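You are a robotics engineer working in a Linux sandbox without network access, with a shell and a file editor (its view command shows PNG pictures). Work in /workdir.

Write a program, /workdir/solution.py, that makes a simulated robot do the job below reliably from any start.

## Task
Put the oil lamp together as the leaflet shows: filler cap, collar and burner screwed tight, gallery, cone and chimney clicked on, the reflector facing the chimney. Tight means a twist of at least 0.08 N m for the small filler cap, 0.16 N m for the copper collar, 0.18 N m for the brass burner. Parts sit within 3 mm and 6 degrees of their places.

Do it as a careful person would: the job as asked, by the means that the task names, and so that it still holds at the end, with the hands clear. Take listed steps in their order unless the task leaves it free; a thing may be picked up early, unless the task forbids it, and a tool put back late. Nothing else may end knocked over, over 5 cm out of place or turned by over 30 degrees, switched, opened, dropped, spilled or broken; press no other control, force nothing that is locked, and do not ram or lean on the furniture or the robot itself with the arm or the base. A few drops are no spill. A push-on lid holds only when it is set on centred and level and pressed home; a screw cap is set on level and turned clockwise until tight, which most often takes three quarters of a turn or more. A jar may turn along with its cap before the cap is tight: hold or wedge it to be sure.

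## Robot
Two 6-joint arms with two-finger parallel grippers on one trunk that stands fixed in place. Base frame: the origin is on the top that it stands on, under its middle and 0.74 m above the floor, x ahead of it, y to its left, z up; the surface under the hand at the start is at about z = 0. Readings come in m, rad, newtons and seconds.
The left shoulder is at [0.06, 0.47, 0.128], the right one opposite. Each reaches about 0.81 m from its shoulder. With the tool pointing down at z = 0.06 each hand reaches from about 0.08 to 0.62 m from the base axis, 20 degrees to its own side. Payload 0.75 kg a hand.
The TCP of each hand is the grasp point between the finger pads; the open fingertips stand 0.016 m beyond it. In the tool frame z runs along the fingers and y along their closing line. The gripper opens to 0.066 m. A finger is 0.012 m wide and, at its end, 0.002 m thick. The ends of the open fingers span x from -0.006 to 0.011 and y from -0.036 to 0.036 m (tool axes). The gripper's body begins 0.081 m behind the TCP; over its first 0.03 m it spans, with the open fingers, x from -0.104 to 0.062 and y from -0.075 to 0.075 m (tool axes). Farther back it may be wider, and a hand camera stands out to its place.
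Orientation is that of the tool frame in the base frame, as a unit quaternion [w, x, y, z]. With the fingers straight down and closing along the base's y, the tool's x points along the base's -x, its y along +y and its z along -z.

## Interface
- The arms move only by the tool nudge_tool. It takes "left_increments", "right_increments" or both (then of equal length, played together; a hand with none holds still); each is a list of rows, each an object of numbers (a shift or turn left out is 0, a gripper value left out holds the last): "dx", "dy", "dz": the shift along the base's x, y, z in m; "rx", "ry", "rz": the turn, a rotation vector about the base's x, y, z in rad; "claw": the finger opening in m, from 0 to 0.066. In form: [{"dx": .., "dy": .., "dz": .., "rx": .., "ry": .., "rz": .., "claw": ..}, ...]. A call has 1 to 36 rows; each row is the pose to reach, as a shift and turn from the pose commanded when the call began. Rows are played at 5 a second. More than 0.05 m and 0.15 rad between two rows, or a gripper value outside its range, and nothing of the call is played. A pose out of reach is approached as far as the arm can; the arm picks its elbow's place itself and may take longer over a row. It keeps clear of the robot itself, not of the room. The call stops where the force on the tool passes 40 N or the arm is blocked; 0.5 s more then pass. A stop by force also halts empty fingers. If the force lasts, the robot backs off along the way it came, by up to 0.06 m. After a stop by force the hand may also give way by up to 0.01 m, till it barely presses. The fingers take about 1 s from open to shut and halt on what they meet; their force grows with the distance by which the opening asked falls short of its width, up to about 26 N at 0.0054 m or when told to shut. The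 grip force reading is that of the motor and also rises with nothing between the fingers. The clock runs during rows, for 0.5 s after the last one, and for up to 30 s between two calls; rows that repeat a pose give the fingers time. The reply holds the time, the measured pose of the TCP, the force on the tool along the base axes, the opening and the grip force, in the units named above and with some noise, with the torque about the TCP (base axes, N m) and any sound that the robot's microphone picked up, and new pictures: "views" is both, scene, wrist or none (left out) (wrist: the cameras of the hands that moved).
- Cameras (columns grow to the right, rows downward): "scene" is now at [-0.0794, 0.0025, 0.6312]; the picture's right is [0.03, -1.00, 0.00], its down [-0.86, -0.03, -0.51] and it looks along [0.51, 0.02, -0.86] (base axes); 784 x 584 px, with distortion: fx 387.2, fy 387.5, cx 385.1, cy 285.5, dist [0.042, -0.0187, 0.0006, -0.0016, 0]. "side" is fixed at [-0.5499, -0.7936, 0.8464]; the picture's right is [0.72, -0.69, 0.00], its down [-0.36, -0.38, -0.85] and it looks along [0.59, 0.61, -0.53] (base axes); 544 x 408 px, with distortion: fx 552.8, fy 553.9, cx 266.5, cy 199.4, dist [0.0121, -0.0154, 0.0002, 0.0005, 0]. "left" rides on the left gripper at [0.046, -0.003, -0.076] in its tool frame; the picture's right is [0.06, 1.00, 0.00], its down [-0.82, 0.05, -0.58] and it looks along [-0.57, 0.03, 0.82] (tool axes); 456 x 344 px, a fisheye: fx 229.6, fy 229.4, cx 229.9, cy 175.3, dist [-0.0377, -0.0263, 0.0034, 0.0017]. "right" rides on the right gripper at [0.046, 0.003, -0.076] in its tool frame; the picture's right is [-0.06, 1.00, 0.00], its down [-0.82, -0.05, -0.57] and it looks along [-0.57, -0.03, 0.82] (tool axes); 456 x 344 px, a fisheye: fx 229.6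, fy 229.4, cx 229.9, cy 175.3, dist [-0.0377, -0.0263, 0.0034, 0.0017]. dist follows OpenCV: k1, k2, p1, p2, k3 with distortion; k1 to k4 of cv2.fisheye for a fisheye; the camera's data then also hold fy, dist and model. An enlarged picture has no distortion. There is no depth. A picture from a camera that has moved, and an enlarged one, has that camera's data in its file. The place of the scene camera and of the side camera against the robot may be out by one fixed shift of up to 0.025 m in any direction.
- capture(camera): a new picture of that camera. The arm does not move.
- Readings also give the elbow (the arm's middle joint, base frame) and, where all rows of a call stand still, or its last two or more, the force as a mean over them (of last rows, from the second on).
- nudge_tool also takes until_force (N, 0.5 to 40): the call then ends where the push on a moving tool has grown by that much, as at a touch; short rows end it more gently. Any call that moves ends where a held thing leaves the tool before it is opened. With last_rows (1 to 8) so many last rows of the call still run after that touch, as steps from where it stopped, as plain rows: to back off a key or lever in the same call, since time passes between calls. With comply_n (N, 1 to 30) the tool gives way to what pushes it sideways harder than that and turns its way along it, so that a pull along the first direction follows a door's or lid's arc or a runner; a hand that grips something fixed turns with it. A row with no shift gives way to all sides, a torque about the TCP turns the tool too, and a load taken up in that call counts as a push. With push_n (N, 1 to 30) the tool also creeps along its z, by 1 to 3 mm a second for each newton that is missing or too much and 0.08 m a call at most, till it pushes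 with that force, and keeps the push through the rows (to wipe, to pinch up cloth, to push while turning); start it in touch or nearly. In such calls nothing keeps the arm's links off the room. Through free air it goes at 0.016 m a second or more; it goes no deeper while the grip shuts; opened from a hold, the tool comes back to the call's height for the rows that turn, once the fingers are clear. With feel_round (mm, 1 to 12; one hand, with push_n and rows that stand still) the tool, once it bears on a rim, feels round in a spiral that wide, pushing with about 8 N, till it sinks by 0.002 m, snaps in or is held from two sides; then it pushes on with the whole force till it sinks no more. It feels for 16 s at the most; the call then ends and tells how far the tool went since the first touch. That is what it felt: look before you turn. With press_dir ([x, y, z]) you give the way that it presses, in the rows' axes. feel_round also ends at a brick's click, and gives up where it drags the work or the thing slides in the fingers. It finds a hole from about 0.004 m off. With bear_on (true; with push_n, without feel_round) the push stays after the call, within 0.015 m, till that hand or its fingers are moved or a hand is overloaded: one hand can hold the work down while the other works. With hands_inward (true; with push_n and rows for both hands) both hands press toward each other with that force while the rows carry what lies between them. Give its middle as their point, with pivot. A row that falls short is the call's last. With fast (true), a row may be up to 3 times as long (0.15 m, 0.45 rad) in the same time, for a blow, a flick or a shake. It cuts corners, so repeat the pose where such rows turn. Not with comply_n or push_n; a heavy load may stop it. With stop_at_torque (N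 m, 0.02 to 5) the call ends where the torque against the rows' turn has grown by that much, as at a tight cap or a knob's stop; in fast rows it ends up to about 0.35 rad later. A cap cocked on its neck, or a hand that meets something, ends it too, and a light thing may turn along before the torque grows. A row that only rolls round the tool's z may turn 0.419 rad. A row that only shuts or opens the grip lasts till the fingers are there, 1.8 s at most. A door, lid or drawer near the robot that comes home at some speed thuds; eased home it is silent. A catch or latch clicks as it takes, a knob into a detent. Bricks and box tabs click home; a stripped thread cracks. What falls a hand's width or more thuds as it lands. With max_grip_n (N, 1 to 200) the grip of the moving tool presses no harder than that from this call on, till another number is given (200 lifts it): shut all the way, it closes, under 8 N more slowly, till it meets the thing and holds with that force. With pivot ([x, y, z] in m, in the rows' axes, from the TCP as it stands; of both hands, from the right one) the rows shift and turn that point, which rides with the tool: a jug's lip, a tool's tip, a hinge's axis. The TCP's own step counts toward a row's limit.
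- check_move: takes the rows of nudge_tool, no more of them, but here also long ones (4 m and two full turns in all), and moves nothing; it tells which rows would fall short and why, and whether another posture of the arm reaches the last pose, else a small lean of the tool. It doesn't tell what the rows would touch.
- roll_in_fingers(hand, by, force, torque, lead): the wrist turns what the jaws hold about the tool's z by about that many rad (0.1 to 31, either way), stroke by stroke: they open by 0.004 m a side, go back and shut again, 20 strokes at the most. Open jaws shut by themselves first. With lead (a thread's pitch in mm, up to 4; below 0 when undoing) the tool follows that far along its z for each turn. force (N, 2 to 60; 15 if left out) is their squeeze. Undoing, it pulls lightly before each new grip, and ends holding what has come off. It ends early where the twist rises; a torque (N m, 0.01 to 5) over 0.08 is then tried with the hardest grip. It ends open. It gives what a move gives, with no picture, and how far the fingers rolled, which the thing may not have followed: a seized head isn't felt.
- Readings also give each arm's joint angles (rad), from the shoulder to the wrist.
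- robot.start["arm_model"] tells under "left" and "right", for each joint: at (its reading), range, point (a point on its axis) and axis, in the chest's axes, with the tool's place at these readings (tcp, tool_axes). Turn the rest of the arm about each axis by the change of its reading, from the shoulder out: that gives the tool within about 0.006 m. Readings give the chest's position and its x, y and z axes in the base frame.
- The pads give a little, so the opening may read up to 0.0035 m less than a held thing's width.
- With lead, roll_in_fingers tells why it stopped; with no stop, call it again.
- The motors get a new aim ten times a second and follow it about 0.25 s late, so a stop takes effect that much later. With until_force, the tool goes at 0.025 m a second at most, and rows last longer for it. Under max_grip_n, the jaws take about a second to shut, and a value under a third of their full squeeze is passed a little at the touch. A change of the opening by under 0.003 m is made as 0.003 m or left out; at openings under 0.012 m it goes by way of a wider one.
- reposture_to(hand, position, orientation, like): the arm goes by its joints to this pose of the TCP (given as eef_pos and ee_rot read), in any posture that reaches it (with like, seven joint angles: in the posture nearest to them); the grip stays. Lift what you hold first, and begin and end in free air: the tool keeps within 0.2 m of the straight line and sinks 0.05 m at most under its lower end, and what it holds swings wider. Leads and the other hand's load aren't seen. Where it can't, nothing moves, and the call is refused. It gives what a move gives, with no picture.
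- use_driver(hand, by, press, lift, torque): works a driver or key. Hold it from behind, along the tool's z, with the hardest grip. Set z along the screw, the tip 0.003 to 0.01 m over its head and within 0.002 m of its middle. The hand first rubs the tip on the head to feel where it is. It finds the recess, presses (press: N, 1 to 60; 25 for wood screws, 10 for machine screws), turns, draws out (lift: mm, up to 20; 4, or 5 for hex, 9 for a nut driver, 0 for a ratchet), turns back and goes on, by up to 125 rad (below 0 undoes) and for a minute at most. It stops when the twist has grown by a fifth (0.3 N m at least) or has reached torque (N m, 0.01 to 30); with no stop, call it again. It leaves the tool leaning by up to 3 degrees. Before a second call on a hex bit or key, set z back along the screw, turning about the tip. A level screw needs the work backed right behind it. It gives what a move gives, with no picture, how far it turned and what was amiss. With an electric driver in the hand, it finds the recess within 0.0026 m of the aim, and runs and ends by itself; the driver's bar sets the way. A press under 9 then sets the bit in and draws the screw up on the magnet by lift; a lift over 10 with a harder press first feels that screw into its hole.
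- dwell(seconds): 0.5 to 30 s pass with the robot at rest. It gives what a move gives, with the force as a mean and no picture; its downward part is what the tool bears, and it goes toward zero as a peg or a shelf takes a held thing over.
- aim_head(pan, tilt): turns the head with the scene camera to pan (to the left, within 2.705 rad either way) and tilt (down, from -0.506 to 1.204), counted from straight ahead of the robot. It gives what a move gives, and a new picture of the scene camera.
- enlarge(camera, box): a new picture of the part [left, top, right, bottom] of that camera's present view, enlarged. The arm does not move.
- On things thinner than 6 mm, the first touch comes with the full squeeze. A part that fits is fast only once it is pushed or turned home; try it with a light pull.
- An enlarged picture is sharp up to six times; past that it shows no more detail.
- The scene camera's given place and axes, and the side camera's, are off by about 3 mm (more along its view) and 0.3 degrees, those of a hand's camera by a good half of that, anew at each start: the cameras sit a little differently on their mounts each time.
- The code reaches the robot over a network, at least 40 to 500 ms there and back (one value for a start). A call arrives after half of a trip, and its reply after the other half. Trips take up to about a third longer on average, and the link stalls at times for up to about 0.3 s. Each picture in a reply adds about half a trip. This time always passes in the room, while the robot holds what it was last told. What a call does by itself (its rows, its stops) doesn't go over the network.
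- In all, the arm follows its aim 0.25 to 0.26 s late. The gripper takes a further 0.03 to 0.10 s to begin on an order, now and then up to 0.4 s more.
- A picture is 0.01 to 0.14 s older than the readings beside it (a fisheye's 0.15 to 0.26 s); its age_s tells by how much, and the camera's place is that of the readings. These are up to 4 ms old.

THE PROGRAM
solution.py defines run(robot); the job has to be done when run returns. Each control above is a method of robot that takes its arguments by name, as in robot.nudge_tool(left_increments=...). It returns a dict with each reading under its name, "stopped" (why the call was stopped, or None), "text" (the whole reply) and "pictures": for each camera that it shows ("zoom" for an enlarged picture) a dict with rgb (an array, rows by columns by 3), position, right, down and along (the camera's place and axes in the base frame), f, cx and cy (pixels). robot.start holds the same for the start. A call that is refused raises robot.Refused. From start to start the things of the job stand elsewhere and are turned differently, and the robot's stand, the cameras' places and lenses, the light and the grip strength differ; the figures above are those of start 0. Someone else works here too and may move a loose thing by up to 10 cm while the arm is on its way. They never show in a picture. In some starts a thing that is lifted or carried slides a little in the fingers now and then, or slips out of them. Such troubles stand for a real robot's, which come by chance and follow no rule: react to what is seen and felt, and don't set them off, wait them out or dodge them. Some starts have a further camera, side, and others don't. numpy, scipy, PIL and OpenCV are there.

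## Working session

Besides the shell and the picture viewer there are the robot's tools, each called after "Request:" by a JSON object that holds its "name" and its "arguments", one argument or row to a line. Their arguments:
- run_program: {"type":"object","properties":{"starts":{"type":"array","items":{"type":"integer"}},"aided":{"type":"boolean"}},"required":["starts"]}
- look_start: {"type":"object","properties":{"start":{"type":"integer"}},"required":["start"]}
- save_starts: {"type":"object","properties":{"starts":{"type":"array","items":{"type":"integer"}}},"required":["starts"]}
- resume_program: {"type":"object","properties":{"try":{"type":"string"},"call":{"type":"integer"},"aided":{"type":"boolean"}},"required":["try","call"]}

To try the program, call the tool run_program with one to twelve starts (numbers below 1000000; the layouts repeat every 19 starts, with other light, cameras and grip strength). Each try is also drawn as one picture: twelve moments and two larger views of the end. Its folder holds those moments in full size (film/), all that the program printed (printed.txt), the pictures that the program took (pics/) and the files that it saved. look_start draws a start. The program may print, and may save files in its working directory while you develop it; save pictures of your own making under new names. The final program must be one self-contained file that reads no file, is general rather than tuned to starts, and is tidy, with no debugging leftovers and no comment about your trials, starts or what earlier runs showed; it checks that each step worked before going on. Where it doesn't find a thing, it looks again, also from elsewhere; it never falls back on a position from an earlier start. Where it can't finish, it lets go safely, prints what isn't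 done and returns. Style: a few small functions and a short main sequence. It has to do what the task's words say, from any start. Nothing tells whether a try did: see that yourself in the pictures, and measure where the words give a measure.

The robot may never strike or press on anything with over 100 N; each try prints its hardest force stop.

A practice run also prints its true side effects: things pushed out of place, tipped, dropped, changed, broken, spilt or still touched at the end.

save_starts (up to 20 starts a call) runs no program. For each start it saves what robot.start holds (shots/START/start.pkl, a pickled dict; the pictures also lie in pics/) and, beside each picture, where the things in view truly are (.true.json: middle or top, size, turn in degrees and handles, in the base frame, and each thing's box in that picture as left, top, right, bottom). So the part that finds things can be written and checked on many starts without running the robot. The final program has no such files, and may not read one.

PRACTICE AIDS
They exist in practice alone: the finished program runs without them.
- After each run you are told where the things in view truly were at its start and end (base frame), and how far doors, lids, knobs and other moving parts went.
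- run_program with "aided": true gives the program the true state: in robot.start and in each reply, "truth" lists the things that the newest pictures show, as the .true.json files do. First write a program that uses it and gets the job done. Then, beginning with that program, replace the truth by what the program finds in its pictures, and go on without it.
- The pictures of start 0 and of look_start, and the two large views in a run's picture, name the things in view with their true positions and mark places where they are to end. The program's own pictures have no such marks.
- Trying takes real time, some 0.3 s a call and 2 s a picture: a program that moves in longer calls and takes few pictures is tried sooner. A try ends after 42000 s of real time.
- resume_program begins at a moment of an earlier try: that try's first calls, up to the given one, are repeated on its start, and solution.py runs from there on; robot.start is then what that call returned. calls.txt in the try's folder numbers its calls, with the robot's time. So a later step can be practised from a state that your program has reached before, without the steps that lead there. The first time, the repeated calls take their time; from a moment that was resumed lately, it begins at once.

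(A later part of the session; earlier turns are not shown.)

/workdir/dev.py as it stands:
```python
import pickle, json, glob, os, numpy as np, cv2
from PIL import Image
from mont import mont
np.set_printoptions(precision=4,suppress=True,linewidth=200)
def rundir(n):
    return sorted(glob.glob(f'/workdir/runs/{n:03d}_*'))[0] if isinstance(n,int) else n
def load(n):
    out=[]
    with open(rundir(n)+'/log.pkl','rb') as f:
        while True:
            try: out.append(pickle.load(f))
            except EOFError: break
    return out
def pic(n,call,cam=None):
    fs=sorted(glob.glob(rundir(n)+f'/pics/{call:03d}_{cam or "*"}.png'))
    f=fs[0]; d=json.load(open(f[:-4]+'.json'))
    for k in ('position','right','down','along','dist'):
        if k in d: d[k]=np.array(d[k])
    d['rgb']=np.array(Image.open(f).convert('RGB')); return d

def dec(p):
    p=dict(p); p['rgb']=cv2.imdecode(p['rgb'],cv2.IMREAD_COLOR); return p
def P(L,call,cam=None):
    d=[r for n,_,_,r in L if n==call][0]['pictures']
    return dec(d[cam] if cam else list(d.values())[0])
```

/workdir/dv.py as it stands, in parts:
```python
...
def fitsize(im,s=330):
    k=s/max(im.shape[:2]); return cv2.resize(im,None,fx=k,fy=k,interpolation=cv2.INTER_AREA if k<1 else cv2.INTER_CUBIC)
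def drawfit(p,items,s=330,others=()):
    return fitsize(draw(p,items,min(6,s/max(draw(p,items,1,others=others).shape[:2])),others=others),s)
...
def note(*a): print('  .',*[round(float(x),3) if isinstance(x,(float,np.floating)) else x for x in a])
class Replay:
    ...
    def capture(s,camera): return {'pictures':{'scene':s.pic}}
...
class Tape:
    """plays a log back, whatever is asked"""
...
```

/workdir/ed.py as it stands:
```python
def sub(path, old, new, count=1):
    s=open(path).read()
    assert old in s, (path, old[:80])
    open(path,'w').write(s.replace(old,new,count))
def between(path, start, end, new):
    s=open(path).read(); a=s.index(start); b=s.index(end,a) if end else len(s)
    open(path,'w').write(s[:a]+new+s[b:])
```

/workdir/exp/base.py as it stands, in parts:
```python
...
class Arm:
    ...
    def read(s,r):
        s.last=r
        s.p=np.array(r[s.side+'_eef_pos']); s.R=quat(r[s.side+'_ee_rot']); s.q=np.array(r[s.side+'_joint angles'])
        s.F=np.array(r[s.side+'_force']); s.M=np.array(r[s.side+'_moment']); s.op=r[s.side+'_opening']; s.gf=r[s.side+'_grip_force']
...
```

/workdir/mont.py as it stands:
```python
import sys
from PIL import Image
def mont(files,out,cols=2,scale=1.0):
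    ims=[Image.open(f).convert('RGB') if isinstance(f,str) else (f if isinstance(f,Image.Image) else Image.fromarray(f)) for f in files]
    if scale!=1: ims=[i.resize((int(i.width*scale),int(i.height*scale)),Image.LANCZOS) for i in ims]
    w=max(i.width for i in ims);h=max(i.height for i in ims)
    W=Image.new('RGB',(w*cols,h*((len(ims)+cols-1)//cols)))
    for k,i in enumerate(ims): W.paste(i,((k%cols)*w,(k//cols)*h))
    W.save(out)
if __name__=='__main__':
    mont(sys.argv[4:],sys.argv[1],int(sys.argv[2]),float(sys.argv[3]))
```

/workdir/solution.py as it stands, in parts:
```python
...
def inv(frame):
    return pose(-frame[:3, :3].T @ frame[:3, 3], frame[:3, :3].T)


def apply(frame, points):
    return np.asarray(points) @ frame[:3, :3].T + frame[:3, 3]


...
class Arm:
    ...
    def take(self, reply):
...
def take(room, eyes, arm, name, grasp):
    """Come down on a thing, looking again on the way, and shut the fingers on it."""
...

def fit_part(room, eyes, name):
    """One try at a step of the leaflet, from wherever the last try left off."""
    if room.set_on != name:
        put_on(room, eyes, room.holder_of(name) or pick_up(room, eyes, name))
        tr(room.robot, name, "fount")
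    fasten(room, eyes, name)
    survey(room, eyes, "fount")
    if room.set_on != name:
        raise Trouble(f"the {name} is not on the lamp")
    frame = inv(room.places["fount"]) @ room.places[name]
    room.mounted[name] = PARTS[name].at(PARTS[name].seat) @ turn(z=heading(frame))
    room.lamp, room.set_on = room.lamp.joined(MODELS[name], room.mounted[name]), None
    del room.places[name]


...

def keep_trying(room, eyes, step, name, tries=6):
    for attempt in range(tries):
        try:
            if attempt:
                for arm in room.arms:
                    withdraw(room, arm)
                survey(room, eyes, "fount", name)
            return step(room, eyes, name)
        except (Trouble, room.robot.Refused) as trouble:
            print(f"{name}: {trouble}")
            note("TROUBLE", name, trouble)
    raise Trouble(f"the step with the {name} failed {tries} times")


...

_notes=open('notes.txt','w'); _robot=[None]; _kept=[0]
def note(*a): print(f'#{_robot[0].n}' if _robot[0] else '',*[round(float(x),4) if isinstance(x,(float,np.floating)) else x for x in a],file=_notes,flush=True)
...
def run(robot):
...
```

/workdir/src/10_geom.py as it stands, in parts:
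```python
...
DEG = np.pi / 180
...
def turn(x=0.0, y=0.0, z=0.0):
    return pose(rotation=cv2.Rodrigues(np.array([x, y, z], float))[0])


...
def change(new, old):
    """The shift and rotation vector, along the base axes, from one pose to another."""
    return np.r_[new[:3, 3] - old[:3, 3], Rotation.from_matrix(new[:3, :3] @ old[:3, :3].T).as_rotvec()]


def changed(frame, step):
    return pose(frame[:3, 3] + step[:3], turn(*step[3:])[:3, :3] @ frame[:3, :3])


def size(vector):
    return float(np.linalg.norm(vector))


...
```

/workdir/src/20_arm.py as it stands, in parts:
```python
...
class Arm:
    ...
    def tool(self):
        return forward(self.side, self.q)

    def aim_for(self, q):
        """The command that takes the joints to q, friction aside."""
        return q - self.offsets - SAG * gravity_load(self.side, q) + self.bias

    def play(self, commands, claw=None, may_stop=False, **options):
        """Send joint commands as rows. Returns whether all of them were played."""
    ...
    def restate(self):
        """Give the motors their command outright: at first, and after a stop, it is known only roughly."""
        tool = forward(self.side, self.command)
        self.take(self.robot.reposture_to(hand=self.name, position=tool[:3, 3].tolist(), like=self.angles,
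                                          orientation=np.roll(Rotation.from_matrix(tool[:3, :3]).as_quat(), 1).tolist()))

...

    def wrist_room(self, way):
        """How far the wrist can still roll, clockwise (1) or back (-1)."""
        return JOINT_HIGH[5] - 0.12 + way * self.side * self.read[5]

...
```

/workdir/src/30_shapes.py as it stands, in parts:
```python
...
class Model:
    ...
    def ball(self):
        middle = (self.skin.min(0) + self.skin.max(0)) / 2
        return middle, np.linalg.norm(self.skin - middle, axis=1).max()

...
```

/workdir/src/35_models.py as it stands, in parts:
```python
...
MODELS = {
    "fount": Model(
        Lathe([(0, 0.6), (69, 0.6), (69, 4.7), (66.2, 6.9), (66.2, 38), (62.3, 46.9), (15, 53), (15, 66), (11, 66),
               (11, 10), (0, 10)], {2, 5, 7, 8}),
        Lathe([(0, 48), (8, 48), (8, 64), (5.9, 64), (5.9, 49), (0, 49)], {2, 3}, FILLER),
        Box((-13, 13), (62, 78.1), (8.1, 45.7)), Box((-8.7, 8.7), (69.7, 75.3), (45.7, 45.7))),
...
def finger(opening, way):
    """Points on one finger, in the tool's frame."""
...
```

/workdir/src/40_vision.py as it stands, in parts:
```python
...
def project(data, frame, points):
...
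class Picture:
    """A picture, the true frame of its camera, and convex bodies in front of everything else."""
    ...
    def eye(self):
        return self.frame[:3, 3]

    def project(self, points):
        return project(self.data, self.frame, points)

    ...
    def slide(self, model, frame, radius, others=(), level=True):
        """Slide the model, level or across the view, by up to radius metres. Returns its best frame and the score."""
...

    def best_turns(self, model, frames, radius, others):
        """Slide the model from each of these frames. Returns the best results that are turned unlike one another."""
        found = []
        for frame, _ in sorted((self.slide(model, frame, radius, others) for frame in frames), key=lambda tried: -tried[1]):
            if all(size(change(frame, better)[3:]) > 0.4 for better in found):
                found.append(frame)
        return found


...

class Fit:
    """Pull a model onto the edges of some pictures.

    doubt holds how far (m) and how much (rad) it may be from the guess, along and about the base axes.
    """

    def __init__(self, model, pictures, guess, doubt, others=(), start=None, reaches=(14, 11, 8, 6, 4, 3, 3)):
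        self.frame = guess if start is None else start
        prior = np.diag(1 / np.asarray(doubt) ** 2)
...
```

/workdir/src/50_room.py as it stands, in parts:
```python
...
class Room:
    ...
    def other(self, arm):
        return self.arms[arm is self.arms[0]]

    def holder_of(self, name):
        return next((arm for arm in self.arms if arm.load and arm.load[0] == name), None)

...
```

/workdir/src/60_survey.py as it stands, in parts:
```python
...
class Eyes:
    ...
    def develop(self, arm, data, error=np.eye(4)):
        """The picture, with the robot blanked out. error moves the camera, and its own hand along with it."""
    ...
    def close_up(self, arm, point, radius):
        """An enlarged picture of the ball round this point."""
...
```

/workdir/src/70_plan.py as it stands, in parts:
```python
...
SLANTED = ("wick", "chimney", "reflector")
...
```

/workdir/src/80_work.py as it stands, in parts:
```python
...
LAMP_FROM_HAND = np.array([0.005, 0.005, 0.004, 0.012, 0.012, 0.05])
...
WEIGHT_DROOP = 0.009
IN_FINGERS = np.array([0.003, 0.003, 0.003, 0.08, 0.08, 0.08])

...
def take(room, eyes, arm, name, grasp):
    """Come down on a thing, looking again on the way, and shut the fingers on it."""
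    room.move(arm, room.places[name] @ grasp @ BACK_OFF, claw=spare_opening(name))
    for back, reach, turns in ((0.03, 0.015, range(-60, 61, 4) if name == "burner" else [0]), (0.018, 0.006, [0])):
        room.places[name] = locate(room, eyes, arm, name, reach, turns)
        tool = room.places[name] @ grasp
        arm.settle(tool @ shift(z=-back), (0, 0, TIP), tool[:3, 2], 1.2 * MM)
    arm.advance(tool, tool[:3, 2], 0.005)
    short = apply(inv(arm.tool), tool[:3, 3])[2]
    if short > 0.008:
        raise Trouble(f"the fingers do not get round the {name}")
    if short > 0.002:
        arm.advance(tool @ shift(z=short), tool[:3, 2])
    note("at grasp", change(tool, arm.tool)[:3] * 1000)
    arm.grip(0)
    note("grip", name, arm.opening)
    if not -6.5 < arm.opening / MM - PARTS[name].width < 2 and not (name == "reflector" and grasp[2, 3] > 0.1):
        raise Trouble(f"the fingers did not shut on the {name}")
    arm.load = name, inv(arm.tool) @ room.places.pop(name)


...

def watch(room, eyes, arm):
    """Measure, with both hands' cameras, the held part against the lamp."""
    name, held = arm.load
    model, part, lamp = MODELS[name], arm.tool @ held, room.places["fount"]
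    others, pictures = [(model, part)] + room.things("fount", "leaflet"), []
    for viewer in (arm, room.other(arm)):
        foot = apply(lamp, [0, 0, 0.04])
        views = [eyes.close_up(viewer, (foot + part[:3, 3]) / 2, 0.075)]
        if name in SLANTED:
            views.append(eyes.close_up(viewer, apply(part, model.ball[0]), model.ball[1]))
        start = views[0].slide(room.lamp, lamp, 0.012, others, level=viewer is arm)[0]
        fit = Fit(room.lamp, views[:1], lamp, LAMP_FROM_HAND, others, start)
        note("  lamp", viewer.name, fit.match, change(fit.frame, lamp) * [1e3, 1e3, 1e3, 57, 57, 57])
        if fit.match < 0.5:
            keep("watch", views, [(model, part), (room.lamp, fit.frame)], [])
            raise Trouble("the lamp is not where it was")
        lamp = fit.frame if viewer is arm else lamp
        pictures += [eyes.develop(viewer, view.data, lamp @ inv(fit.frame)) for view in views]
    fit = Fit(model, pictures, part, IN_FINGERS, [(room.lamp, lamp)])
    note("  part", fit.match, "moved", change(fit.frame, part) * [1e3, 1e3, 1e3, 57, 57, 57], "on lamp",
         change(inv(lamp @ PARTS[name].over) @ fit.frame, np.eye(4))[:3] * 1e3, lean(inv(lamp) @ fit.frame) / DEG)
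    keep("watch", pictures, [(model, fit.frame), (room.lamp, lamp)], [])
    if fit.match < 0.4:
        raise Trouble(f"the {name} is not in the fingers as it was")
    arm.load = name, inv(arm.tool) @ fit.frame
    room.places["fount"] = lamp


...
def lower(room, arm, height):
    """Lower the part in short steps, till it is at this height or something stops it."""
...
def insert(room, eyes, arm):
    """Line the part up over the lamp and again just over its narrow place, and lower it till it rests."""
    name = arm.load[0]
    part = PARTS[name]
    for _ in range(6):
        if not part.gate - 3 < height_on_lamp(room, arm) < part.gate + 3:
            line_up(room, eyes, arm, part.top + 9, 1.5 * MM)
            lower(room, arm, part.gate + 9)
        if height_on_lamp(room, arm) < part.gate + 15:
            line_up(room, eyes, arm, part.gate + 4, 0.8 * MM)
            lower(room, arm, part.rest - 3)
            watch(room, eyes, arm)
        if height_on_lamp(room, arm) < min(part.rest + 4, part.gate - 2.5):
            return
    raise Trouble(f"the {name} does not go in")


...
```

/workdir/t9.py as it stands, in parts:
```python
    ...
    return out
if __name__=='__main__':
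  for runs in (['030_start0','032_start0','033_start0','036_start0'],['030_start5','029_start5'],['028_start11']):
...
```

View /workdir/v/a.jpg

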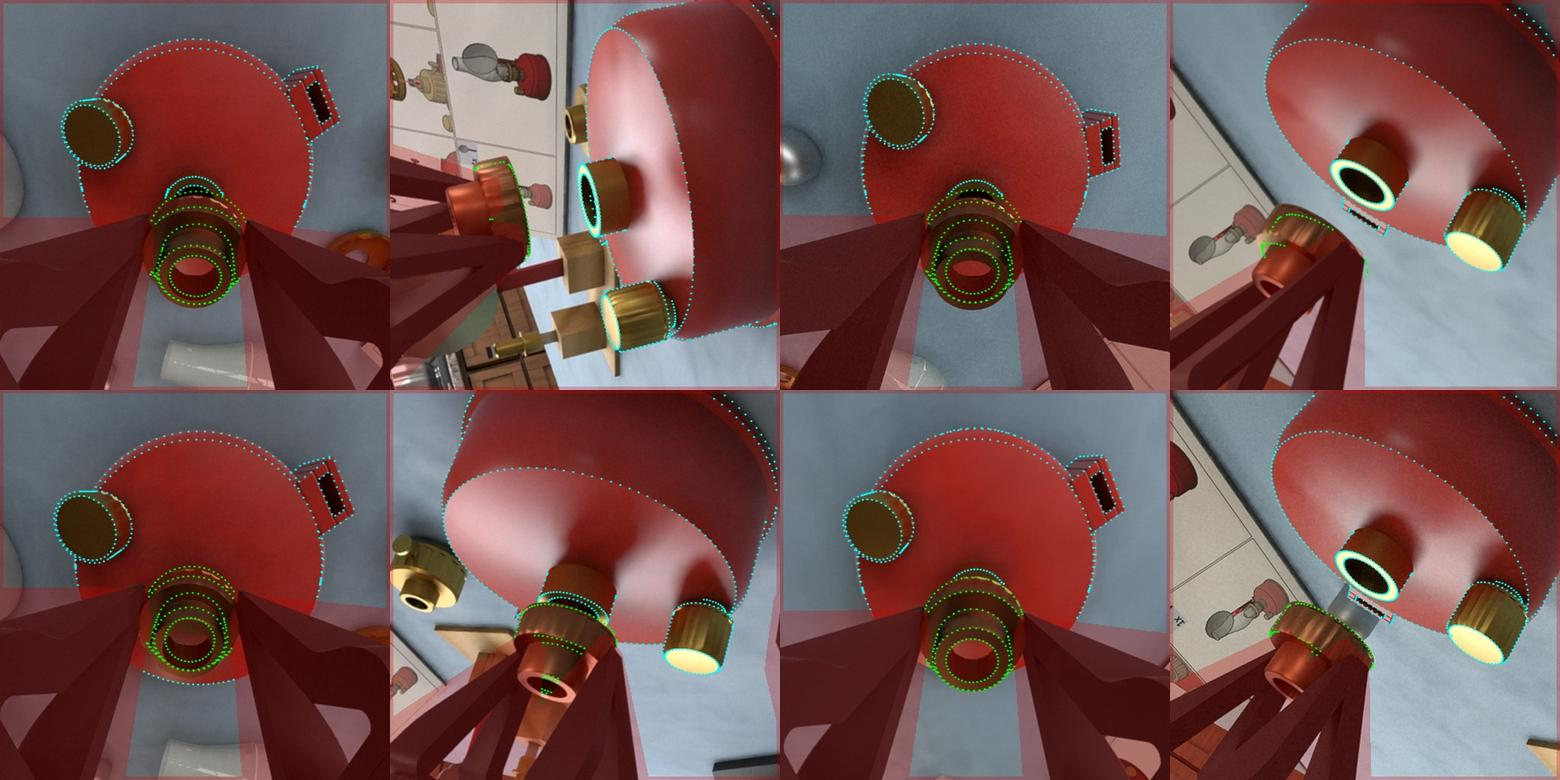

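View /workdir/v/b.jpg

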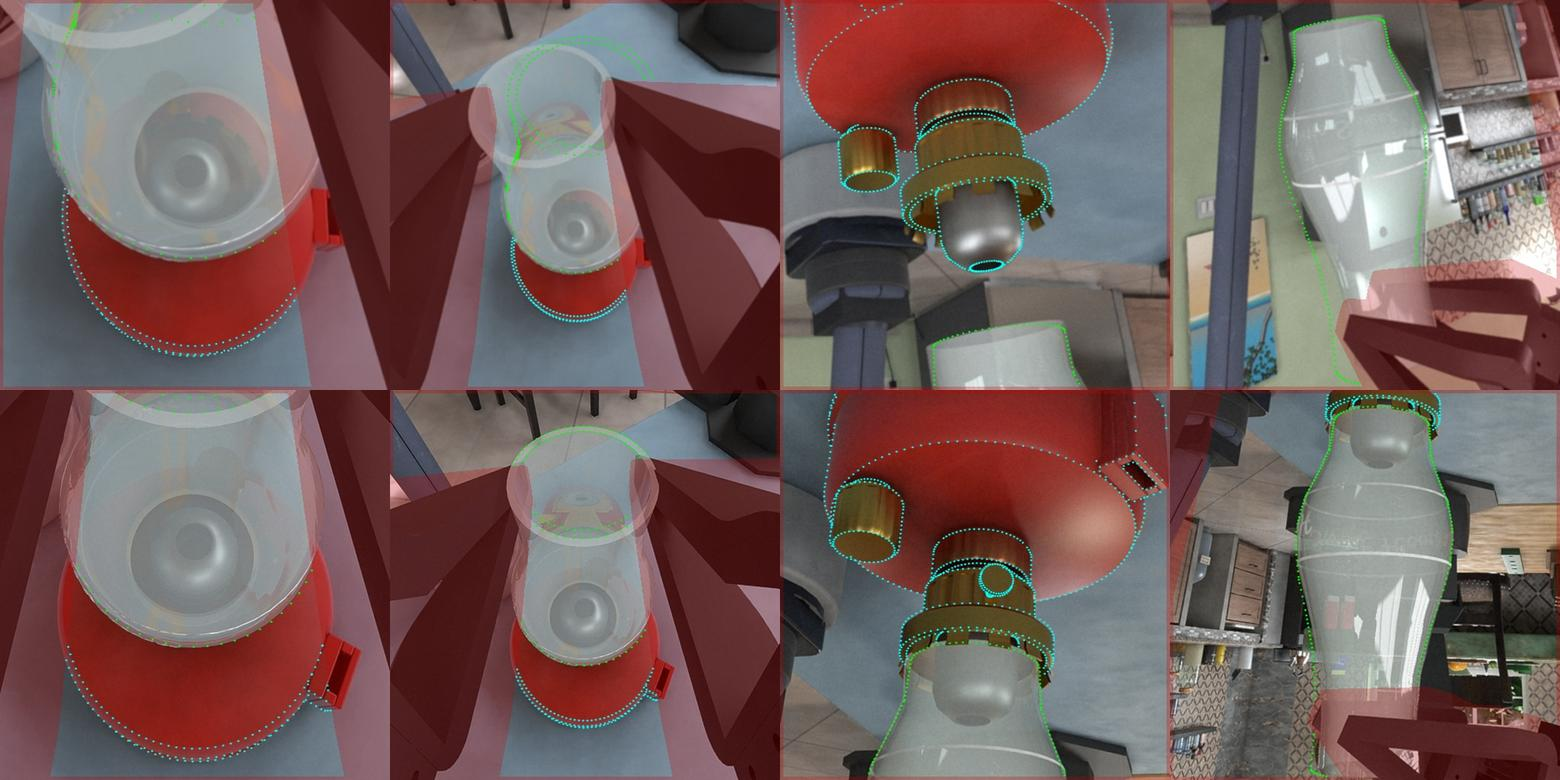

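```bash
cd /workdir && cat dv.py t16.py | head -120; ls runs/042_start5/pics | tail -22 | tr '\n' ' '; python mont.py v/a.jpg 4 0.75 runs/042_start2/k635_locate.jpg runs/042_start2/k637_locate.jpg runs/042_start8/k776_locate.jpg runs/042_start8/k779_locate.jpg
```

```text
"""dev helpers on top of the final sources"""
from dev import *
import glob as _g
for _f in sorted(_g.glob('/workdir/src/*.py')): exec(compile(open(_f).read(),_f,'exec'))
from exp.base import truth
np.set_printoptions(precision=2,suppress=True,linewidth=200)
def draw(p,items,k=1.,crop=True,others=()):
    im=cv2.resize(p.data['rgb'],None,fx=k,fy=k,interpolation=cv2.INTER_CUBIC); Q=[]
    im=np.ascontiguousarray(im)
    for (m,f),col in zip(items,[(0,255,0),(255,0,255),(0,255,255),(255,255,0)]*4):
        q=(p.project(apply(f,p.lines(m,f,others)[0]))+.5)*k-.5; Q.append(q)
        for x,y in q: cv2.circle(im,(int(round(x*8)),int(round(y*8))),5,col,-1,cv2.LINE_AA,3)
    q=np.concatenate(Q)
    if crop and len(q):
        lo=np.maximum(q.min(0).astype(int)-15,0); hi=q.max(0).astype(int)+15; im=im[lo[1]:hi[1],lo[0]:hi[0]]
    return im
def fitsize(im,s=330):
    k=s/max(im.shape[:2]); return cv2.resize(im,None,fx=k,fy=k,interpolation=cv2.INTER_AREA if k<1 else cv2.INTER_CUBIC)
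def drawfit(p,items,s=330,others=()):
    return fitsize(draw(p,items,min(6,s/max(draw(p,items,1,others=others).shape[:2])),others=others),s)
def dims(make,D,free,obs,reaches,dsig=2.):
    """obs: list of [picture, frame, doubt, others]; refines D (mm) and frames"""
    D=dict(D); D0=dict(D); nf=len(free); G=lambda d:make(type('G',(),d)); g0=[o[1].copy() for o in obs]
    for reach in reaches:
        m=G(D); ms=[G(dict(D,**{n:D[n]+.01})) for n in free]; H=np.zeros((nf+6*len(obs),)*2); g=np.zeros(len(H)); st=[]
        for k,(p,f,doubt,others) in enumerate(obs):
            eye=apply(inv(f),p.eye); allp=m.edges(eye)[0]; pts,tan=p.lines(m,f,others)
            idx=[np.argmin(((allp-q)**2).sum(1)) for q in pts]
            F=Fit.__new__(Fit); F.frame=f; sl,off,con=F.measure(p,pts,tan,reach)
            J=np.zeros((len(pts),len(H))); s=slice(nf+6*k,nf+6*k+6); J[:,s]=sl
            for a,m2 in enumerate(ms):
                e=m2.edges(eye)[0]
                if len(e)==len(allp): J[:,a]=(((e[idx]-pts)@f[:3,:3].T)*sl[:,:3]).sum(1)/.01
            sg=max(.5,reach/4); w=np.clip((con-.03)/.1,0,1)/(sg**2+off**2)
            H+=J.T@(J*w[:,None]); g+=J.T@(w*off); st.append(np.mean((abs(off)<1.2)&(con>.04)))
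            pr=1/np.array(doubt)**2; H[s,s]+=np.diag(pr); g[s]-=pr*change(f,g0[k])
        for a,n in enumerate(free): H[a,a]+=1/dsig**2; g[a]-=(D[n]-D0[n])/dsig**2
        x=np.linalg.solve(H,g)
        for a,n in enumerate(free): D[n]+=x[a]
        for k,o in enumerate(obs): o[1]=changed(o[1],x[nf+6*k:][:6])
    sd=np.sqrt(np.diag(np.linalg.inv(H)))
    print(', '.join(f'{n}={D[n]:.2f}' +(f'({sd[a]:.1f})' if sd[a]>.15 else '') for a,n in enumerate(free))); print('match',np.round(st,2))
    return D,G(D)
OFF={'left':np.array([-1.05,0.04,-0.12,1.05,1.87,-0.65])*DEG,'right':np.array([-1.25,0.32,0.02,1.45,1.54,-5.58])*DEG}
def handpic(L,k,hand):
    r=[r for n,_,_,r in L if n<=k and hand+'_eef_pos' in r][-1]; q=np.array(r[hand+'_joint angles'])[[0,1,3,4,5,6]]; s=1 if hand=='left' else -1
    d=P(L,k); return Picture(d,forward(s,q+OFF[hand])@inv(forward(s,q))@camera_frame(d))
SH=dict(zip((0,2,4,7,14,16),pickle.load(open('/workdir/sh.pkl','rb'))))
def scenepic(s,k):
    L=load(f'/workdir/runs/006_start{s}'); d=P(L,k); T=truth(L[0][3]); T.update(truth(L[3][3]))
    return Picture(d,pose(-SH[s])@camera_frame(d)),T
def tframe(t): return standing(t['centre'][0],t['centre'][1],t['yaw']*DEG)
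def note(*a): print('  .',*[round(float(x),3) if isinstance(x,(float,np.floating)) else x for x in a])
class Replay:
    """stands in for the robot: overview from a log, zooms by upscaling"""
    def __init__(s,L,k):
        s.start=dict(L[0][3]); s.start['pictures']={c:dec(p) for c,p in L[0][3]['pictures'].items()}
        s.last=[r for n,_,_,r in L if n<=k and 'left_eef_pos' in r][-1]; s.pic=P(L,k,'scene')
        s.T={t['name'].split()[-1]:t for r in (L[0][3],L[k][3]) for t in r.get('truth',[]) if not(t['name']=='leaflet' and abs(t['centre'][1])>.5)}
    def capture(s,camera): return {'pictures':{'scene':s.pic}}
    def enlarge(s,camera,box):
        d=dict(s.pic); k=784/(box[2]-box[0]); z=dict(d,f=d['f']*k,cx=(d['cx']-box[0]+.5)*k-.5,cy=(d['cy']-box[1]+.5)*k-.5,fy=d['fy']*k)
        z['rgb']=cv2.resize(d['rgb'][box[1]:box[3],box[0]:box[2]],None,fx=k,fy=k,interpolation=cv2.INTER_CUBIC)
        return {'pictures':{'zoom':z}}
def replay(run,k=3):
    r=Replay(load(run),k); room=Room(r)
    for a in room.arms: a.take(r.last)
    return r,room,Eyes(room)
CEN={'fount':(0,.0047,0),'leaflet':(0,.093,0),'chimney':(0,0,.075),'reflector':(0,-.0045,.09)}
def cmp(T,room):
    for n,f in room.places.items():
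        if n in T and n not in('wick','reflector'):
            t=T[n]; print(n,np.round((apply(f,CEN.get(n,(0,0,0)))[:2]-t['centre'][:2])*1000).astype(int),round(wrap(heading(f)-t['yaw']*DEG)/DEG) if n in('fount','leaflet','holder') else '',end='; ')
    print()
class Tape:
    """plays a log back, whatever is asked"""
    class Refused(Exception): pass
    def __init__(s,run,k=0):
        s.L=load(run); s.n=k; s.start=s.get(0); s.T={}
    def get(s,k):
        r=dict(s.L[k][3]); r['pictures']={c:dec(p) for c,p in r['pictures'].items()}
        if hasattr(s,'T'): s.T.update({t['name'].split()[-1]:t for t in r.get('truth',[]) if not(t['name']=='leaflet' and abs(t['centre'][1])>.5)})
        return r
    def __getattr__(s,name):
        if name=='T': raise AttributeError
        def call(**kw):
            s.n+=1
            if s.n>=len(s.L) or s.L[s.n][1]!=name: raise EOFError(f'tape differs at {s.n}: {name}')
            return s.get(s.n)
        return call
TR=pickle.load(open('/workdir/truth0.pkl','rb'))
def layout(s,chim=0.):
    global _R
    if '_R' not in globals(): _R=Replay(load('runs/021_start11'),3)
    room=Room(_R)
    for a in room.arms: a.take(_R.last)
    for n,t in TR[s].items():
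        if n in('wick','reflector'): continue
        room.places[n]=tframe(t)@inv(pose(CEN.get(n,(0,0,0)))) if n!='chimney' else standing(*t['centre'][:2],chim)@CHIMNEY_LYING
    room.places.update({p:room.places['holder']@IN_HOLDER[p] for p in IN_HOLDER})
    return room
def keep(*a): pass
from dv import *
import time
# the knob cases again
for run,ck,ks in (('runs/041_start2','wick',(482,484,519,521,469)),('runs/041_start14','wick',(526,528,461))):
    L=load(run); st=pickle.load(open(f'{run}/ck_{ck}.pkl','rb')); A={a['name']:a for a in st['arms']}
    lamp=MODELS['fount']
    for n,f in st['room']['mounted'].items(): lamp=lamp.joined(MODELS[n],f)
    F=st['room']['places']['fount']
    for k in ks:
        hand=[kw for n,_,kw,r in L if n==k][0]['camera']; r=[r for n,_,_,r in L if n<=k and hand+'_eef_pos' in r][-1]; q=np.array(r[hand+'_joint angles'])[[0,1,3,4,5,6]]; a=A[hand]
        tool=forward(a['side'],q+a['offsets']); p=Picture(P(L,k),tool@a['mount'],[apply(tool,finger(r[hand+'_opening'],w)) for w in (1,-1)])
        t=time.time(); fit=best_fit(MODELS['burner'],p,[F@shift(z=.071)@turn(z=d*DEG) for d in range(0,360,4)],.008,SEEN_FROM_HAND,[(lamp,F)])
        T=[t for n,_,_,r in L if n<=k for t in r.get('truth',[]) if t['name']=='brass burner'][-1]
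        print(k,round(fit.match,2),round(heading(fit.frame)/DEG),T['yaw'],round(time.time()-t,1))
276_zoom.json 276_zoom.png 277_zoom.json 277_zoom.png 278_zoom.json 278_zoom.png 279_zoom.json 279_zoom.png 280_zoom.json 280_zoom.png 281_zoom.json 281_zoom.png 282_zoom.json 282_zoom.png 283_zoom.json 283_zoom.png 284_zoom.json 284_zoom.png 285_zoom.json 285_zoom.png 286_zoom.json 286_zoom.png 
```

View /workdir/v/a.jpg

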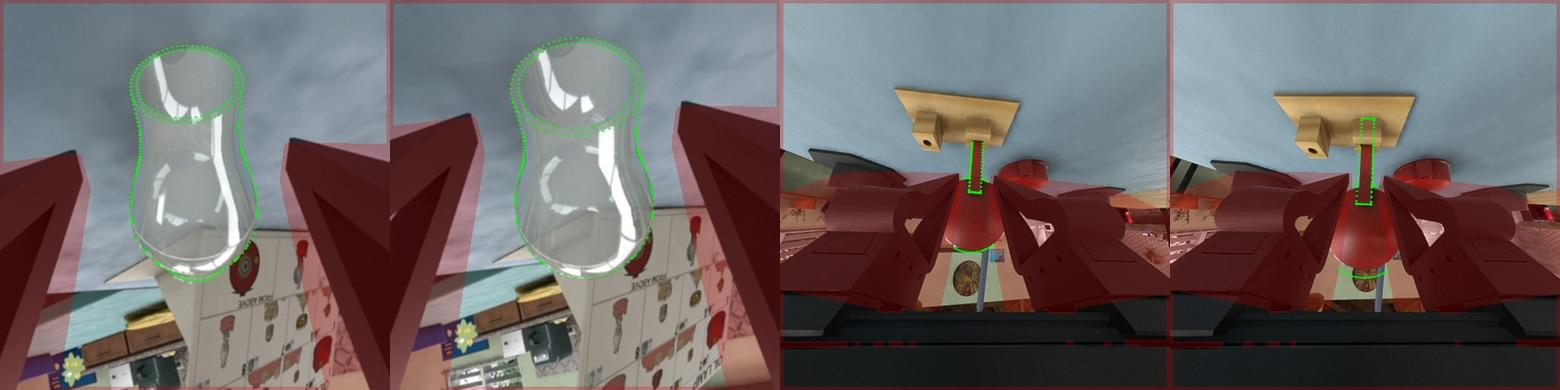

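```bash
cd /workdir && cat >> dv.py <<'E'
class Halt(BaseException): pass
def rerun(run,ck,until):
    """replays a try from a checkpoint with the code that ran then; returns its globals, room and eyes at call until"""
    import base64,os
    G={'__name__':'sol'}; src=open(f'{run}/solution.py').read() if os.path.exists(f'{run}/solution.py') else open(f'/workdir/hist/{run.split("/")[-1][:3]}.py').read()
    src=src.replace("open('notes.txt','w')","open('/tmp/notes.txt','w')")
    import types,sys; M=types.ModuleType('sol'); sys.modules['sol']=M; G=M.__dict__; exec(compile(src,'sol','exec'),G); G['keep']=lambda *a:None; G['ckpt']=lambda *a,**k:None
    b=open(f'{run}/ck_{ck}.pkl','rb').read(); G['CKPT']=base64.b64encode(b)
    class T(Tape):
        def get(s,k):
            if k>until: raise Halt
            return Tape.get(s,k)
    r=T(run,pickle.loads(b)['n']); r.T={'x':0} if 'truth' in r.start else {}; G['_robot'][0]=r; G['tr']=lambda robot,*n:robot.capture(camera='scene') if robot.T else None
    room,eyes,_=G['restore'](r)
    for a in room.arms: a.take([x for n,_,_,x in r.L if n<=r.n and 'left_eef_pos' in x][-1])
    try:
        if not room.mounted and ck=='calib': G['keep_trying'](room,eyes,G['set_out'],'fount'); G['tr'](r)
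        for name in list(G['PARTS'])[1:]:
            if name not in room.mounted: G['keep_trying'](room,eyes,G['fit_part'],name,4); G['tr'](r)
    except Halt: pass
    return G,room,eyes,r
E
mkdir -p hist; cp solution.py hist/042.py; ls runs/042_start2 | grep -v jpg | tr '\n' ' '; cat > t17.py <<'E'
from dv import *
for until in (637,640,641,642,644):
    G,room,eyes,r=rerun('runs/042_start2','cone',until)
    a=room.arms[1]; h=a.load[1] if a.load else inv(a.tool)@room.places['chimney']
    print(until,r.L[until][1],a.load is not None,'grip point',apply(h,[0,0,.134])*1e3,'axis',h[:3,2],a.opening,a.force)
E
python t17.py
```

```text
calls.txt ck_burner.pkl ck_calib.pkl ck_cap.pkl ck_collar.pkl ck_cone.pkl ck_fount.pkl ck_gallery.pkl ck_wick.pkl film film.png log.pkl notes.txt pics printed.txt solution.py 637 enlarge False grip point [-0.82  0.48 29.07] axis [ 0.9   0.01 -0.43] 0.0617 [-0.1 -0.5  1.8]
640 nudge_tool False grip point [0.47 0.98 4.29] axis [ 0.9  -0.01 -0.44] 0.059 [-16.8 -10.5  30.8]
641 nudge_tool True grip point [0.21 9.92 3.81] axis [ 0.9  -0.02 -0.44] 0.0394 [-1.9  -7.47 15.71]
642 nudge_tool True grip point [0.21 9.92 3.81] axis [ 0.9  -0.02 -0.44] 0.0394 [ 0.1  1.1 -4. ]
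644 nudge_tool True grip point [0.21 9.92 3.81] axis [ 0.9  -0.02 -0.44] 0.0394 [-3.7 -5.1 -3.1]
```

```bash
cd /workdir && cat > t17.py <<'E'
from dv import *
ims=[]
for run,ck,k in (('runs/042_start1','cap',209),('runs/042_start4','cap',210),('runs/042_start0','cap',213)):
    G,room,eyes,r=rerun(run,ck,k)
    a=room.holder_of('collar'); h=a.load[1]
    p=eyes.develop(a,P(r.L,k)); f=a.tool@h; m=G['MODELS']['collar']
    fit=G['Fit'](m,[p],f,G['IN_FINGERS'])
    print(fit.match,change(inv(a.tool)@fit.frame,h)*[1e3,1e3,1e3,57,57,57])
    q=p.project(apply(f,m.skin)); lo=np.maximum(q.min(0).astype(int)-25,0); hi=q.max(0).astype(int)+25
    raw=p.data['rgb'][lo[1]:hi[1],lo[0]:hi[0]]
    ims.append([fitsize((255*(raw/255.)**.6).astype(np.uint8),480),drawfit(p,[(m,fit.frame)],480)])
pad=lambda im:np.pad(im,((0,480-im.shape[0]),(0,480-im.shape[1]),(0,0)))
cv2.imwrite('v/a.jpg',np.vstack([np.hstack([pad(i[j]) for i in ims]) for j in (0,1)])[...,::-1])
E
python t17.py
```

```text
0.3316062176165803 [-2.52 -1.03 -1.78  1.8  -7.33  0.04]
0.4088397790055249 [ 0.   -0.37 -4.78 -0.07 -5.05  0.08]
0.9528795811518325 [ 0.05 -0.22 -0.17 -0.37  0.16 -0.  ]
```

View /workdir/v/a.jpg

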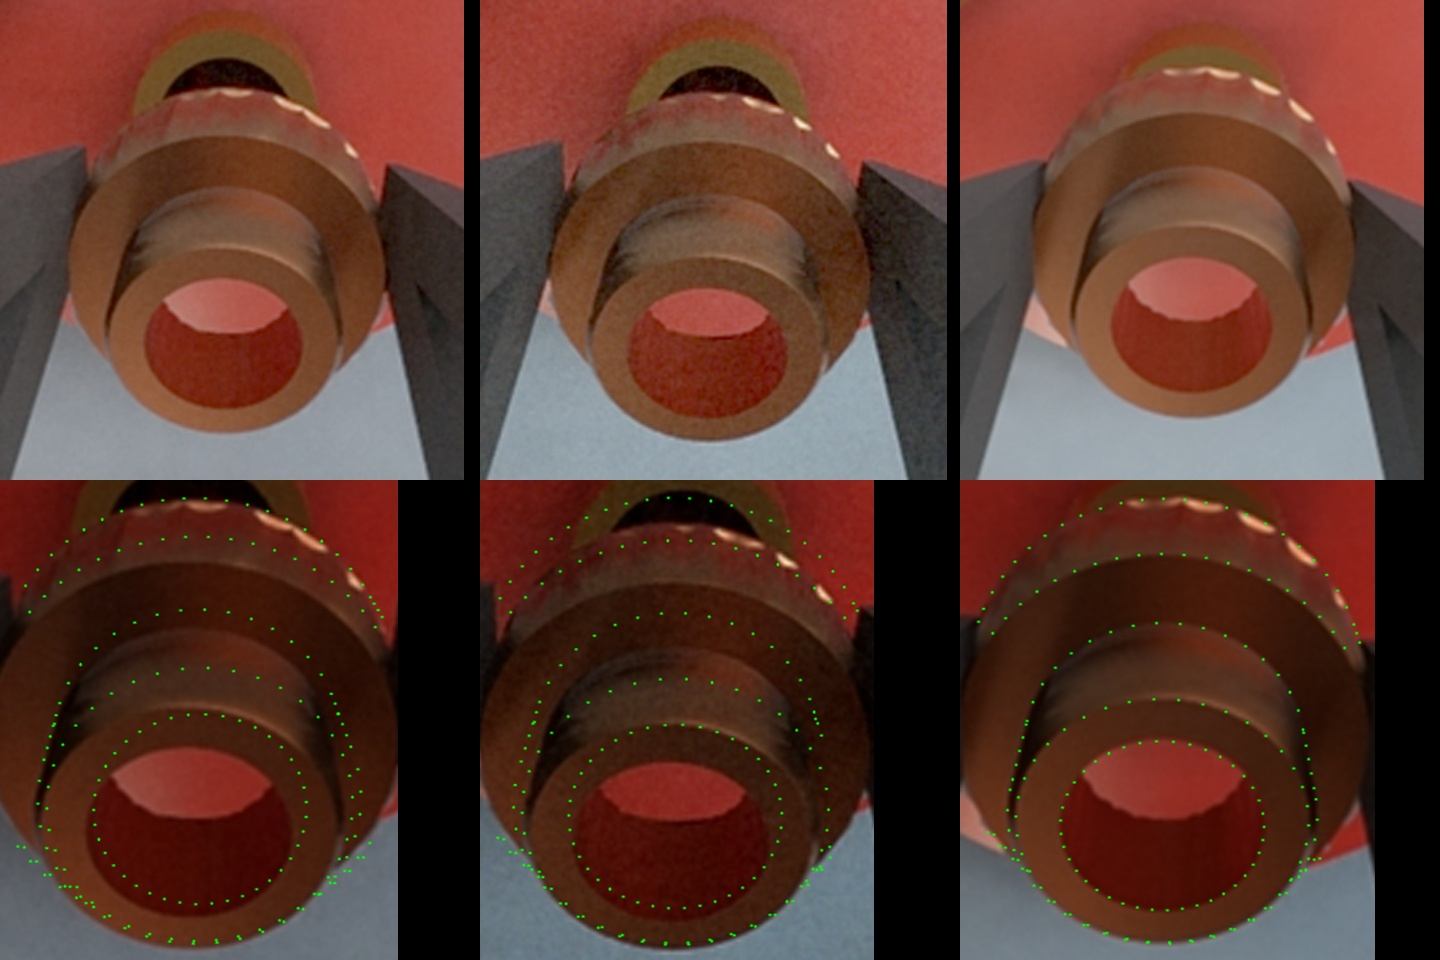

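```bash
cd /workdir && cat > e1.py <<'E'
from ed import *
V='src/40_vision.py'; W='src/80_work.py'; A='src/20_arm.py'; PL='src/70_plan.py'; S='src/60_survey.py'; M='src/90_main.py'
between(V,'    def best_turns(','class Fit:','''    def best_turns(self, model, frames, radius, others, level):
        """Slide the model from each of these frames. Returns the best results that are turned unlike one another."""
        found = []
        for frame, _ in sorted((self.slide(model, frame, radius, others, level) for frame in frames), key=lambda tried: -tried[1]):
            if all(size(change(frame, better)[3:]) > (0.4 if level else 0.05) for better in found):
                found.append(frame)
        return found


def best_fit(model, picture, guesses, radius, doubt, others, count=3):
    """The fit with the most support from among guesses that differ in their turn."""
    starts = picture.best_turns(model, guesses, radius, others, True)[:count]
    nearest = [min(guesses, key=lambda guess: size(change(guess, start)[3:])) for start in starts]
    return max((Fit(model, [picture], guess, doubt, others, start) for guess, start in zip(nearest, starts)),
               key=lambda fit: fit.support)


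''')
sub(A,'''    def wrist_room(''','''    def feel_in(self):
        """Come down on a rim and feel round on it till what the hand holds sinks in."""
        self.play([self.command] * 2, may_stop=True, push_n=6, feel_round=3, press_dir=[0, 0, -1])
        note("FEEL", self.reply["text"][:400].replace("\\n", " | "))
        self.command = self.aim_for(self.q)
        self.restate()

    def wrist_room(''')
sub(W,'''    arm.load = name, inv(arm.tool) @ room.places.pop(name)
''','''    slip = change(inv(arm.tool) @ room.places.pop(name) @ grasp, np.eye(4))
    arm.load = name, changed(np.eye(4), slip * ALONG_PADS) @ inv(grasp)
''')
sub(W,'''IN_FINGERS = np''','''ALONG_PADS = np.array([1, 0, 1, 0, 1, 0])
IN_SOCKET = np.array([0.001, 0.001, 0.001, 0.03, 0.03, 0.02])
IN_FINGERS = np''')
sub(W,'''    if short > 0.002:
''','''    if short > 0.002 and -arm.force @ tool[:3, 2] < 10:
''')
sub(W,'''    fit = Fit(model, pictures, part, IN_FINGERS, [(room.lamp, lamp)])
''','''    fit = fit_in_fingers(arm, pictures, [(room.lamp, lamp)])
''')
sub(W,'''def watch(room''','''def fit_in_fingers(arm, pictures, others):
    """Fit the held part, which may have slid or swung between the pads. The first picture is that of its own hand."""
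    name, held = arm.load
    model, guess = MODELS[name], arm.tool @ held
    fits = [Fit(model, pictures, guess, IN_FINGERS, others)]
    if fits[0].match < 0.7:
        swung = [arm.tool @ turn(y=degrees * DEG) @ held for degrees in range(-24, 25, 4)]
        fits += [Fit(model, pictures, guess, 3 * IN_FINGERS, others, start)
                 for picture in (pictures[0], pictures[-1]) for start in picture.best_turns(model, swung, 0.015, others, False)[:3]]
    return max(fits, key=lambda fit: fit.support)


def watch(room''')
sub(W,'''        if name in SLANTED:
            views.append(eyes.close_up(viewer, apply(part, model.ball[0]), model.ball[1]))
        start = views[0].slide(room.lamp, lamp, 0.012, others, level=viewer is arm)[0]
        fit = Fit(room.lamp, views[:1], lamp, LAMP_FROM_HAND, others, start)''','''        if name in SLANTED:
            views.append(eyes.close_up(viewer, apply(part, model.ball[0]), model.ball[1]))
        start = views[0].slide(room.lamp, lamp, 0.012, others, level=viewer is arm)[0]
        fit = Fit(room.lamp, views[:1], lamp, LAMP_FROM_HAND, others, start)''')
sub(W,'''    for _ in range(6):
        if not part.gate - 3''','''    for attempt in range(6):
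        if not part.gate - 3''')
sub(W,'''            lower(room, arm, part.rest - 3)
''','''            if attempt % 2 and part.push:
                arm.feel_in()
            lower(room, arm, part.rest - 3)
''')
E
python e1.py; cat ed.py; cat > t17.py <<'E'
from dv import *
import time
for run,ck,k,name in (('runs/042_start1','cap',209,'collar'),('runs/042_start4','cap',210,'collar'),('runs/042_start2','cone',646,'chimney')):
    G,room,eyes,r=rerun(run,ck,k)
    a=room.holder_of(name); h=a.load[1]; o=room.other(a)
    ks=[k,k+1] if name=='collar' else [k-1,k,k+1,k+2]
    ps=[Picture(P(r.L,j),eyes.develop(v,P(r.L,j)).frame,[apply(t.tool,finger(t.opening,w)) for t in (a,o) for w in (1,-1)]) for j,v in zip(ks,[a,o] if len(ks)==2 else [a,a,o,o])]
    t=time.time(); fit=fit_in_fingers(a,ps,[]); print(name,fit.match,change(inv(a.tool)@fit.frame,h)*[1e3,1e3,1e3,57,57,57],time.time()-t)
E
python t17.py
```

```text
def sub(path, old, new, count=1):
    s=open(path).read()
    assert old in s, (path, old[:80])
    open(path,'w').write(s.replace(old,new,count))
def between(path, start, end, new):
    s=open(path).read(); a=s.index(start); b=s.index(end,a) if end else len(s)
    open(path,'w').write(s[:a]+new+s[b:])
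collar 0.8961038961038961 [-2.93 -0.82  0.69 -0.6   0.5  -0.  ] 0.3004631996154785
collar 0.865546218487395 [-4.45  0.01 -0.03 -0.96 -1.75 -0.08] 0.30783629417419434
chimney 0.38636363636363635 [ 0.01 -1.85  0.14 -0.11  1.05 -0.29] 0.6849305629730225
```

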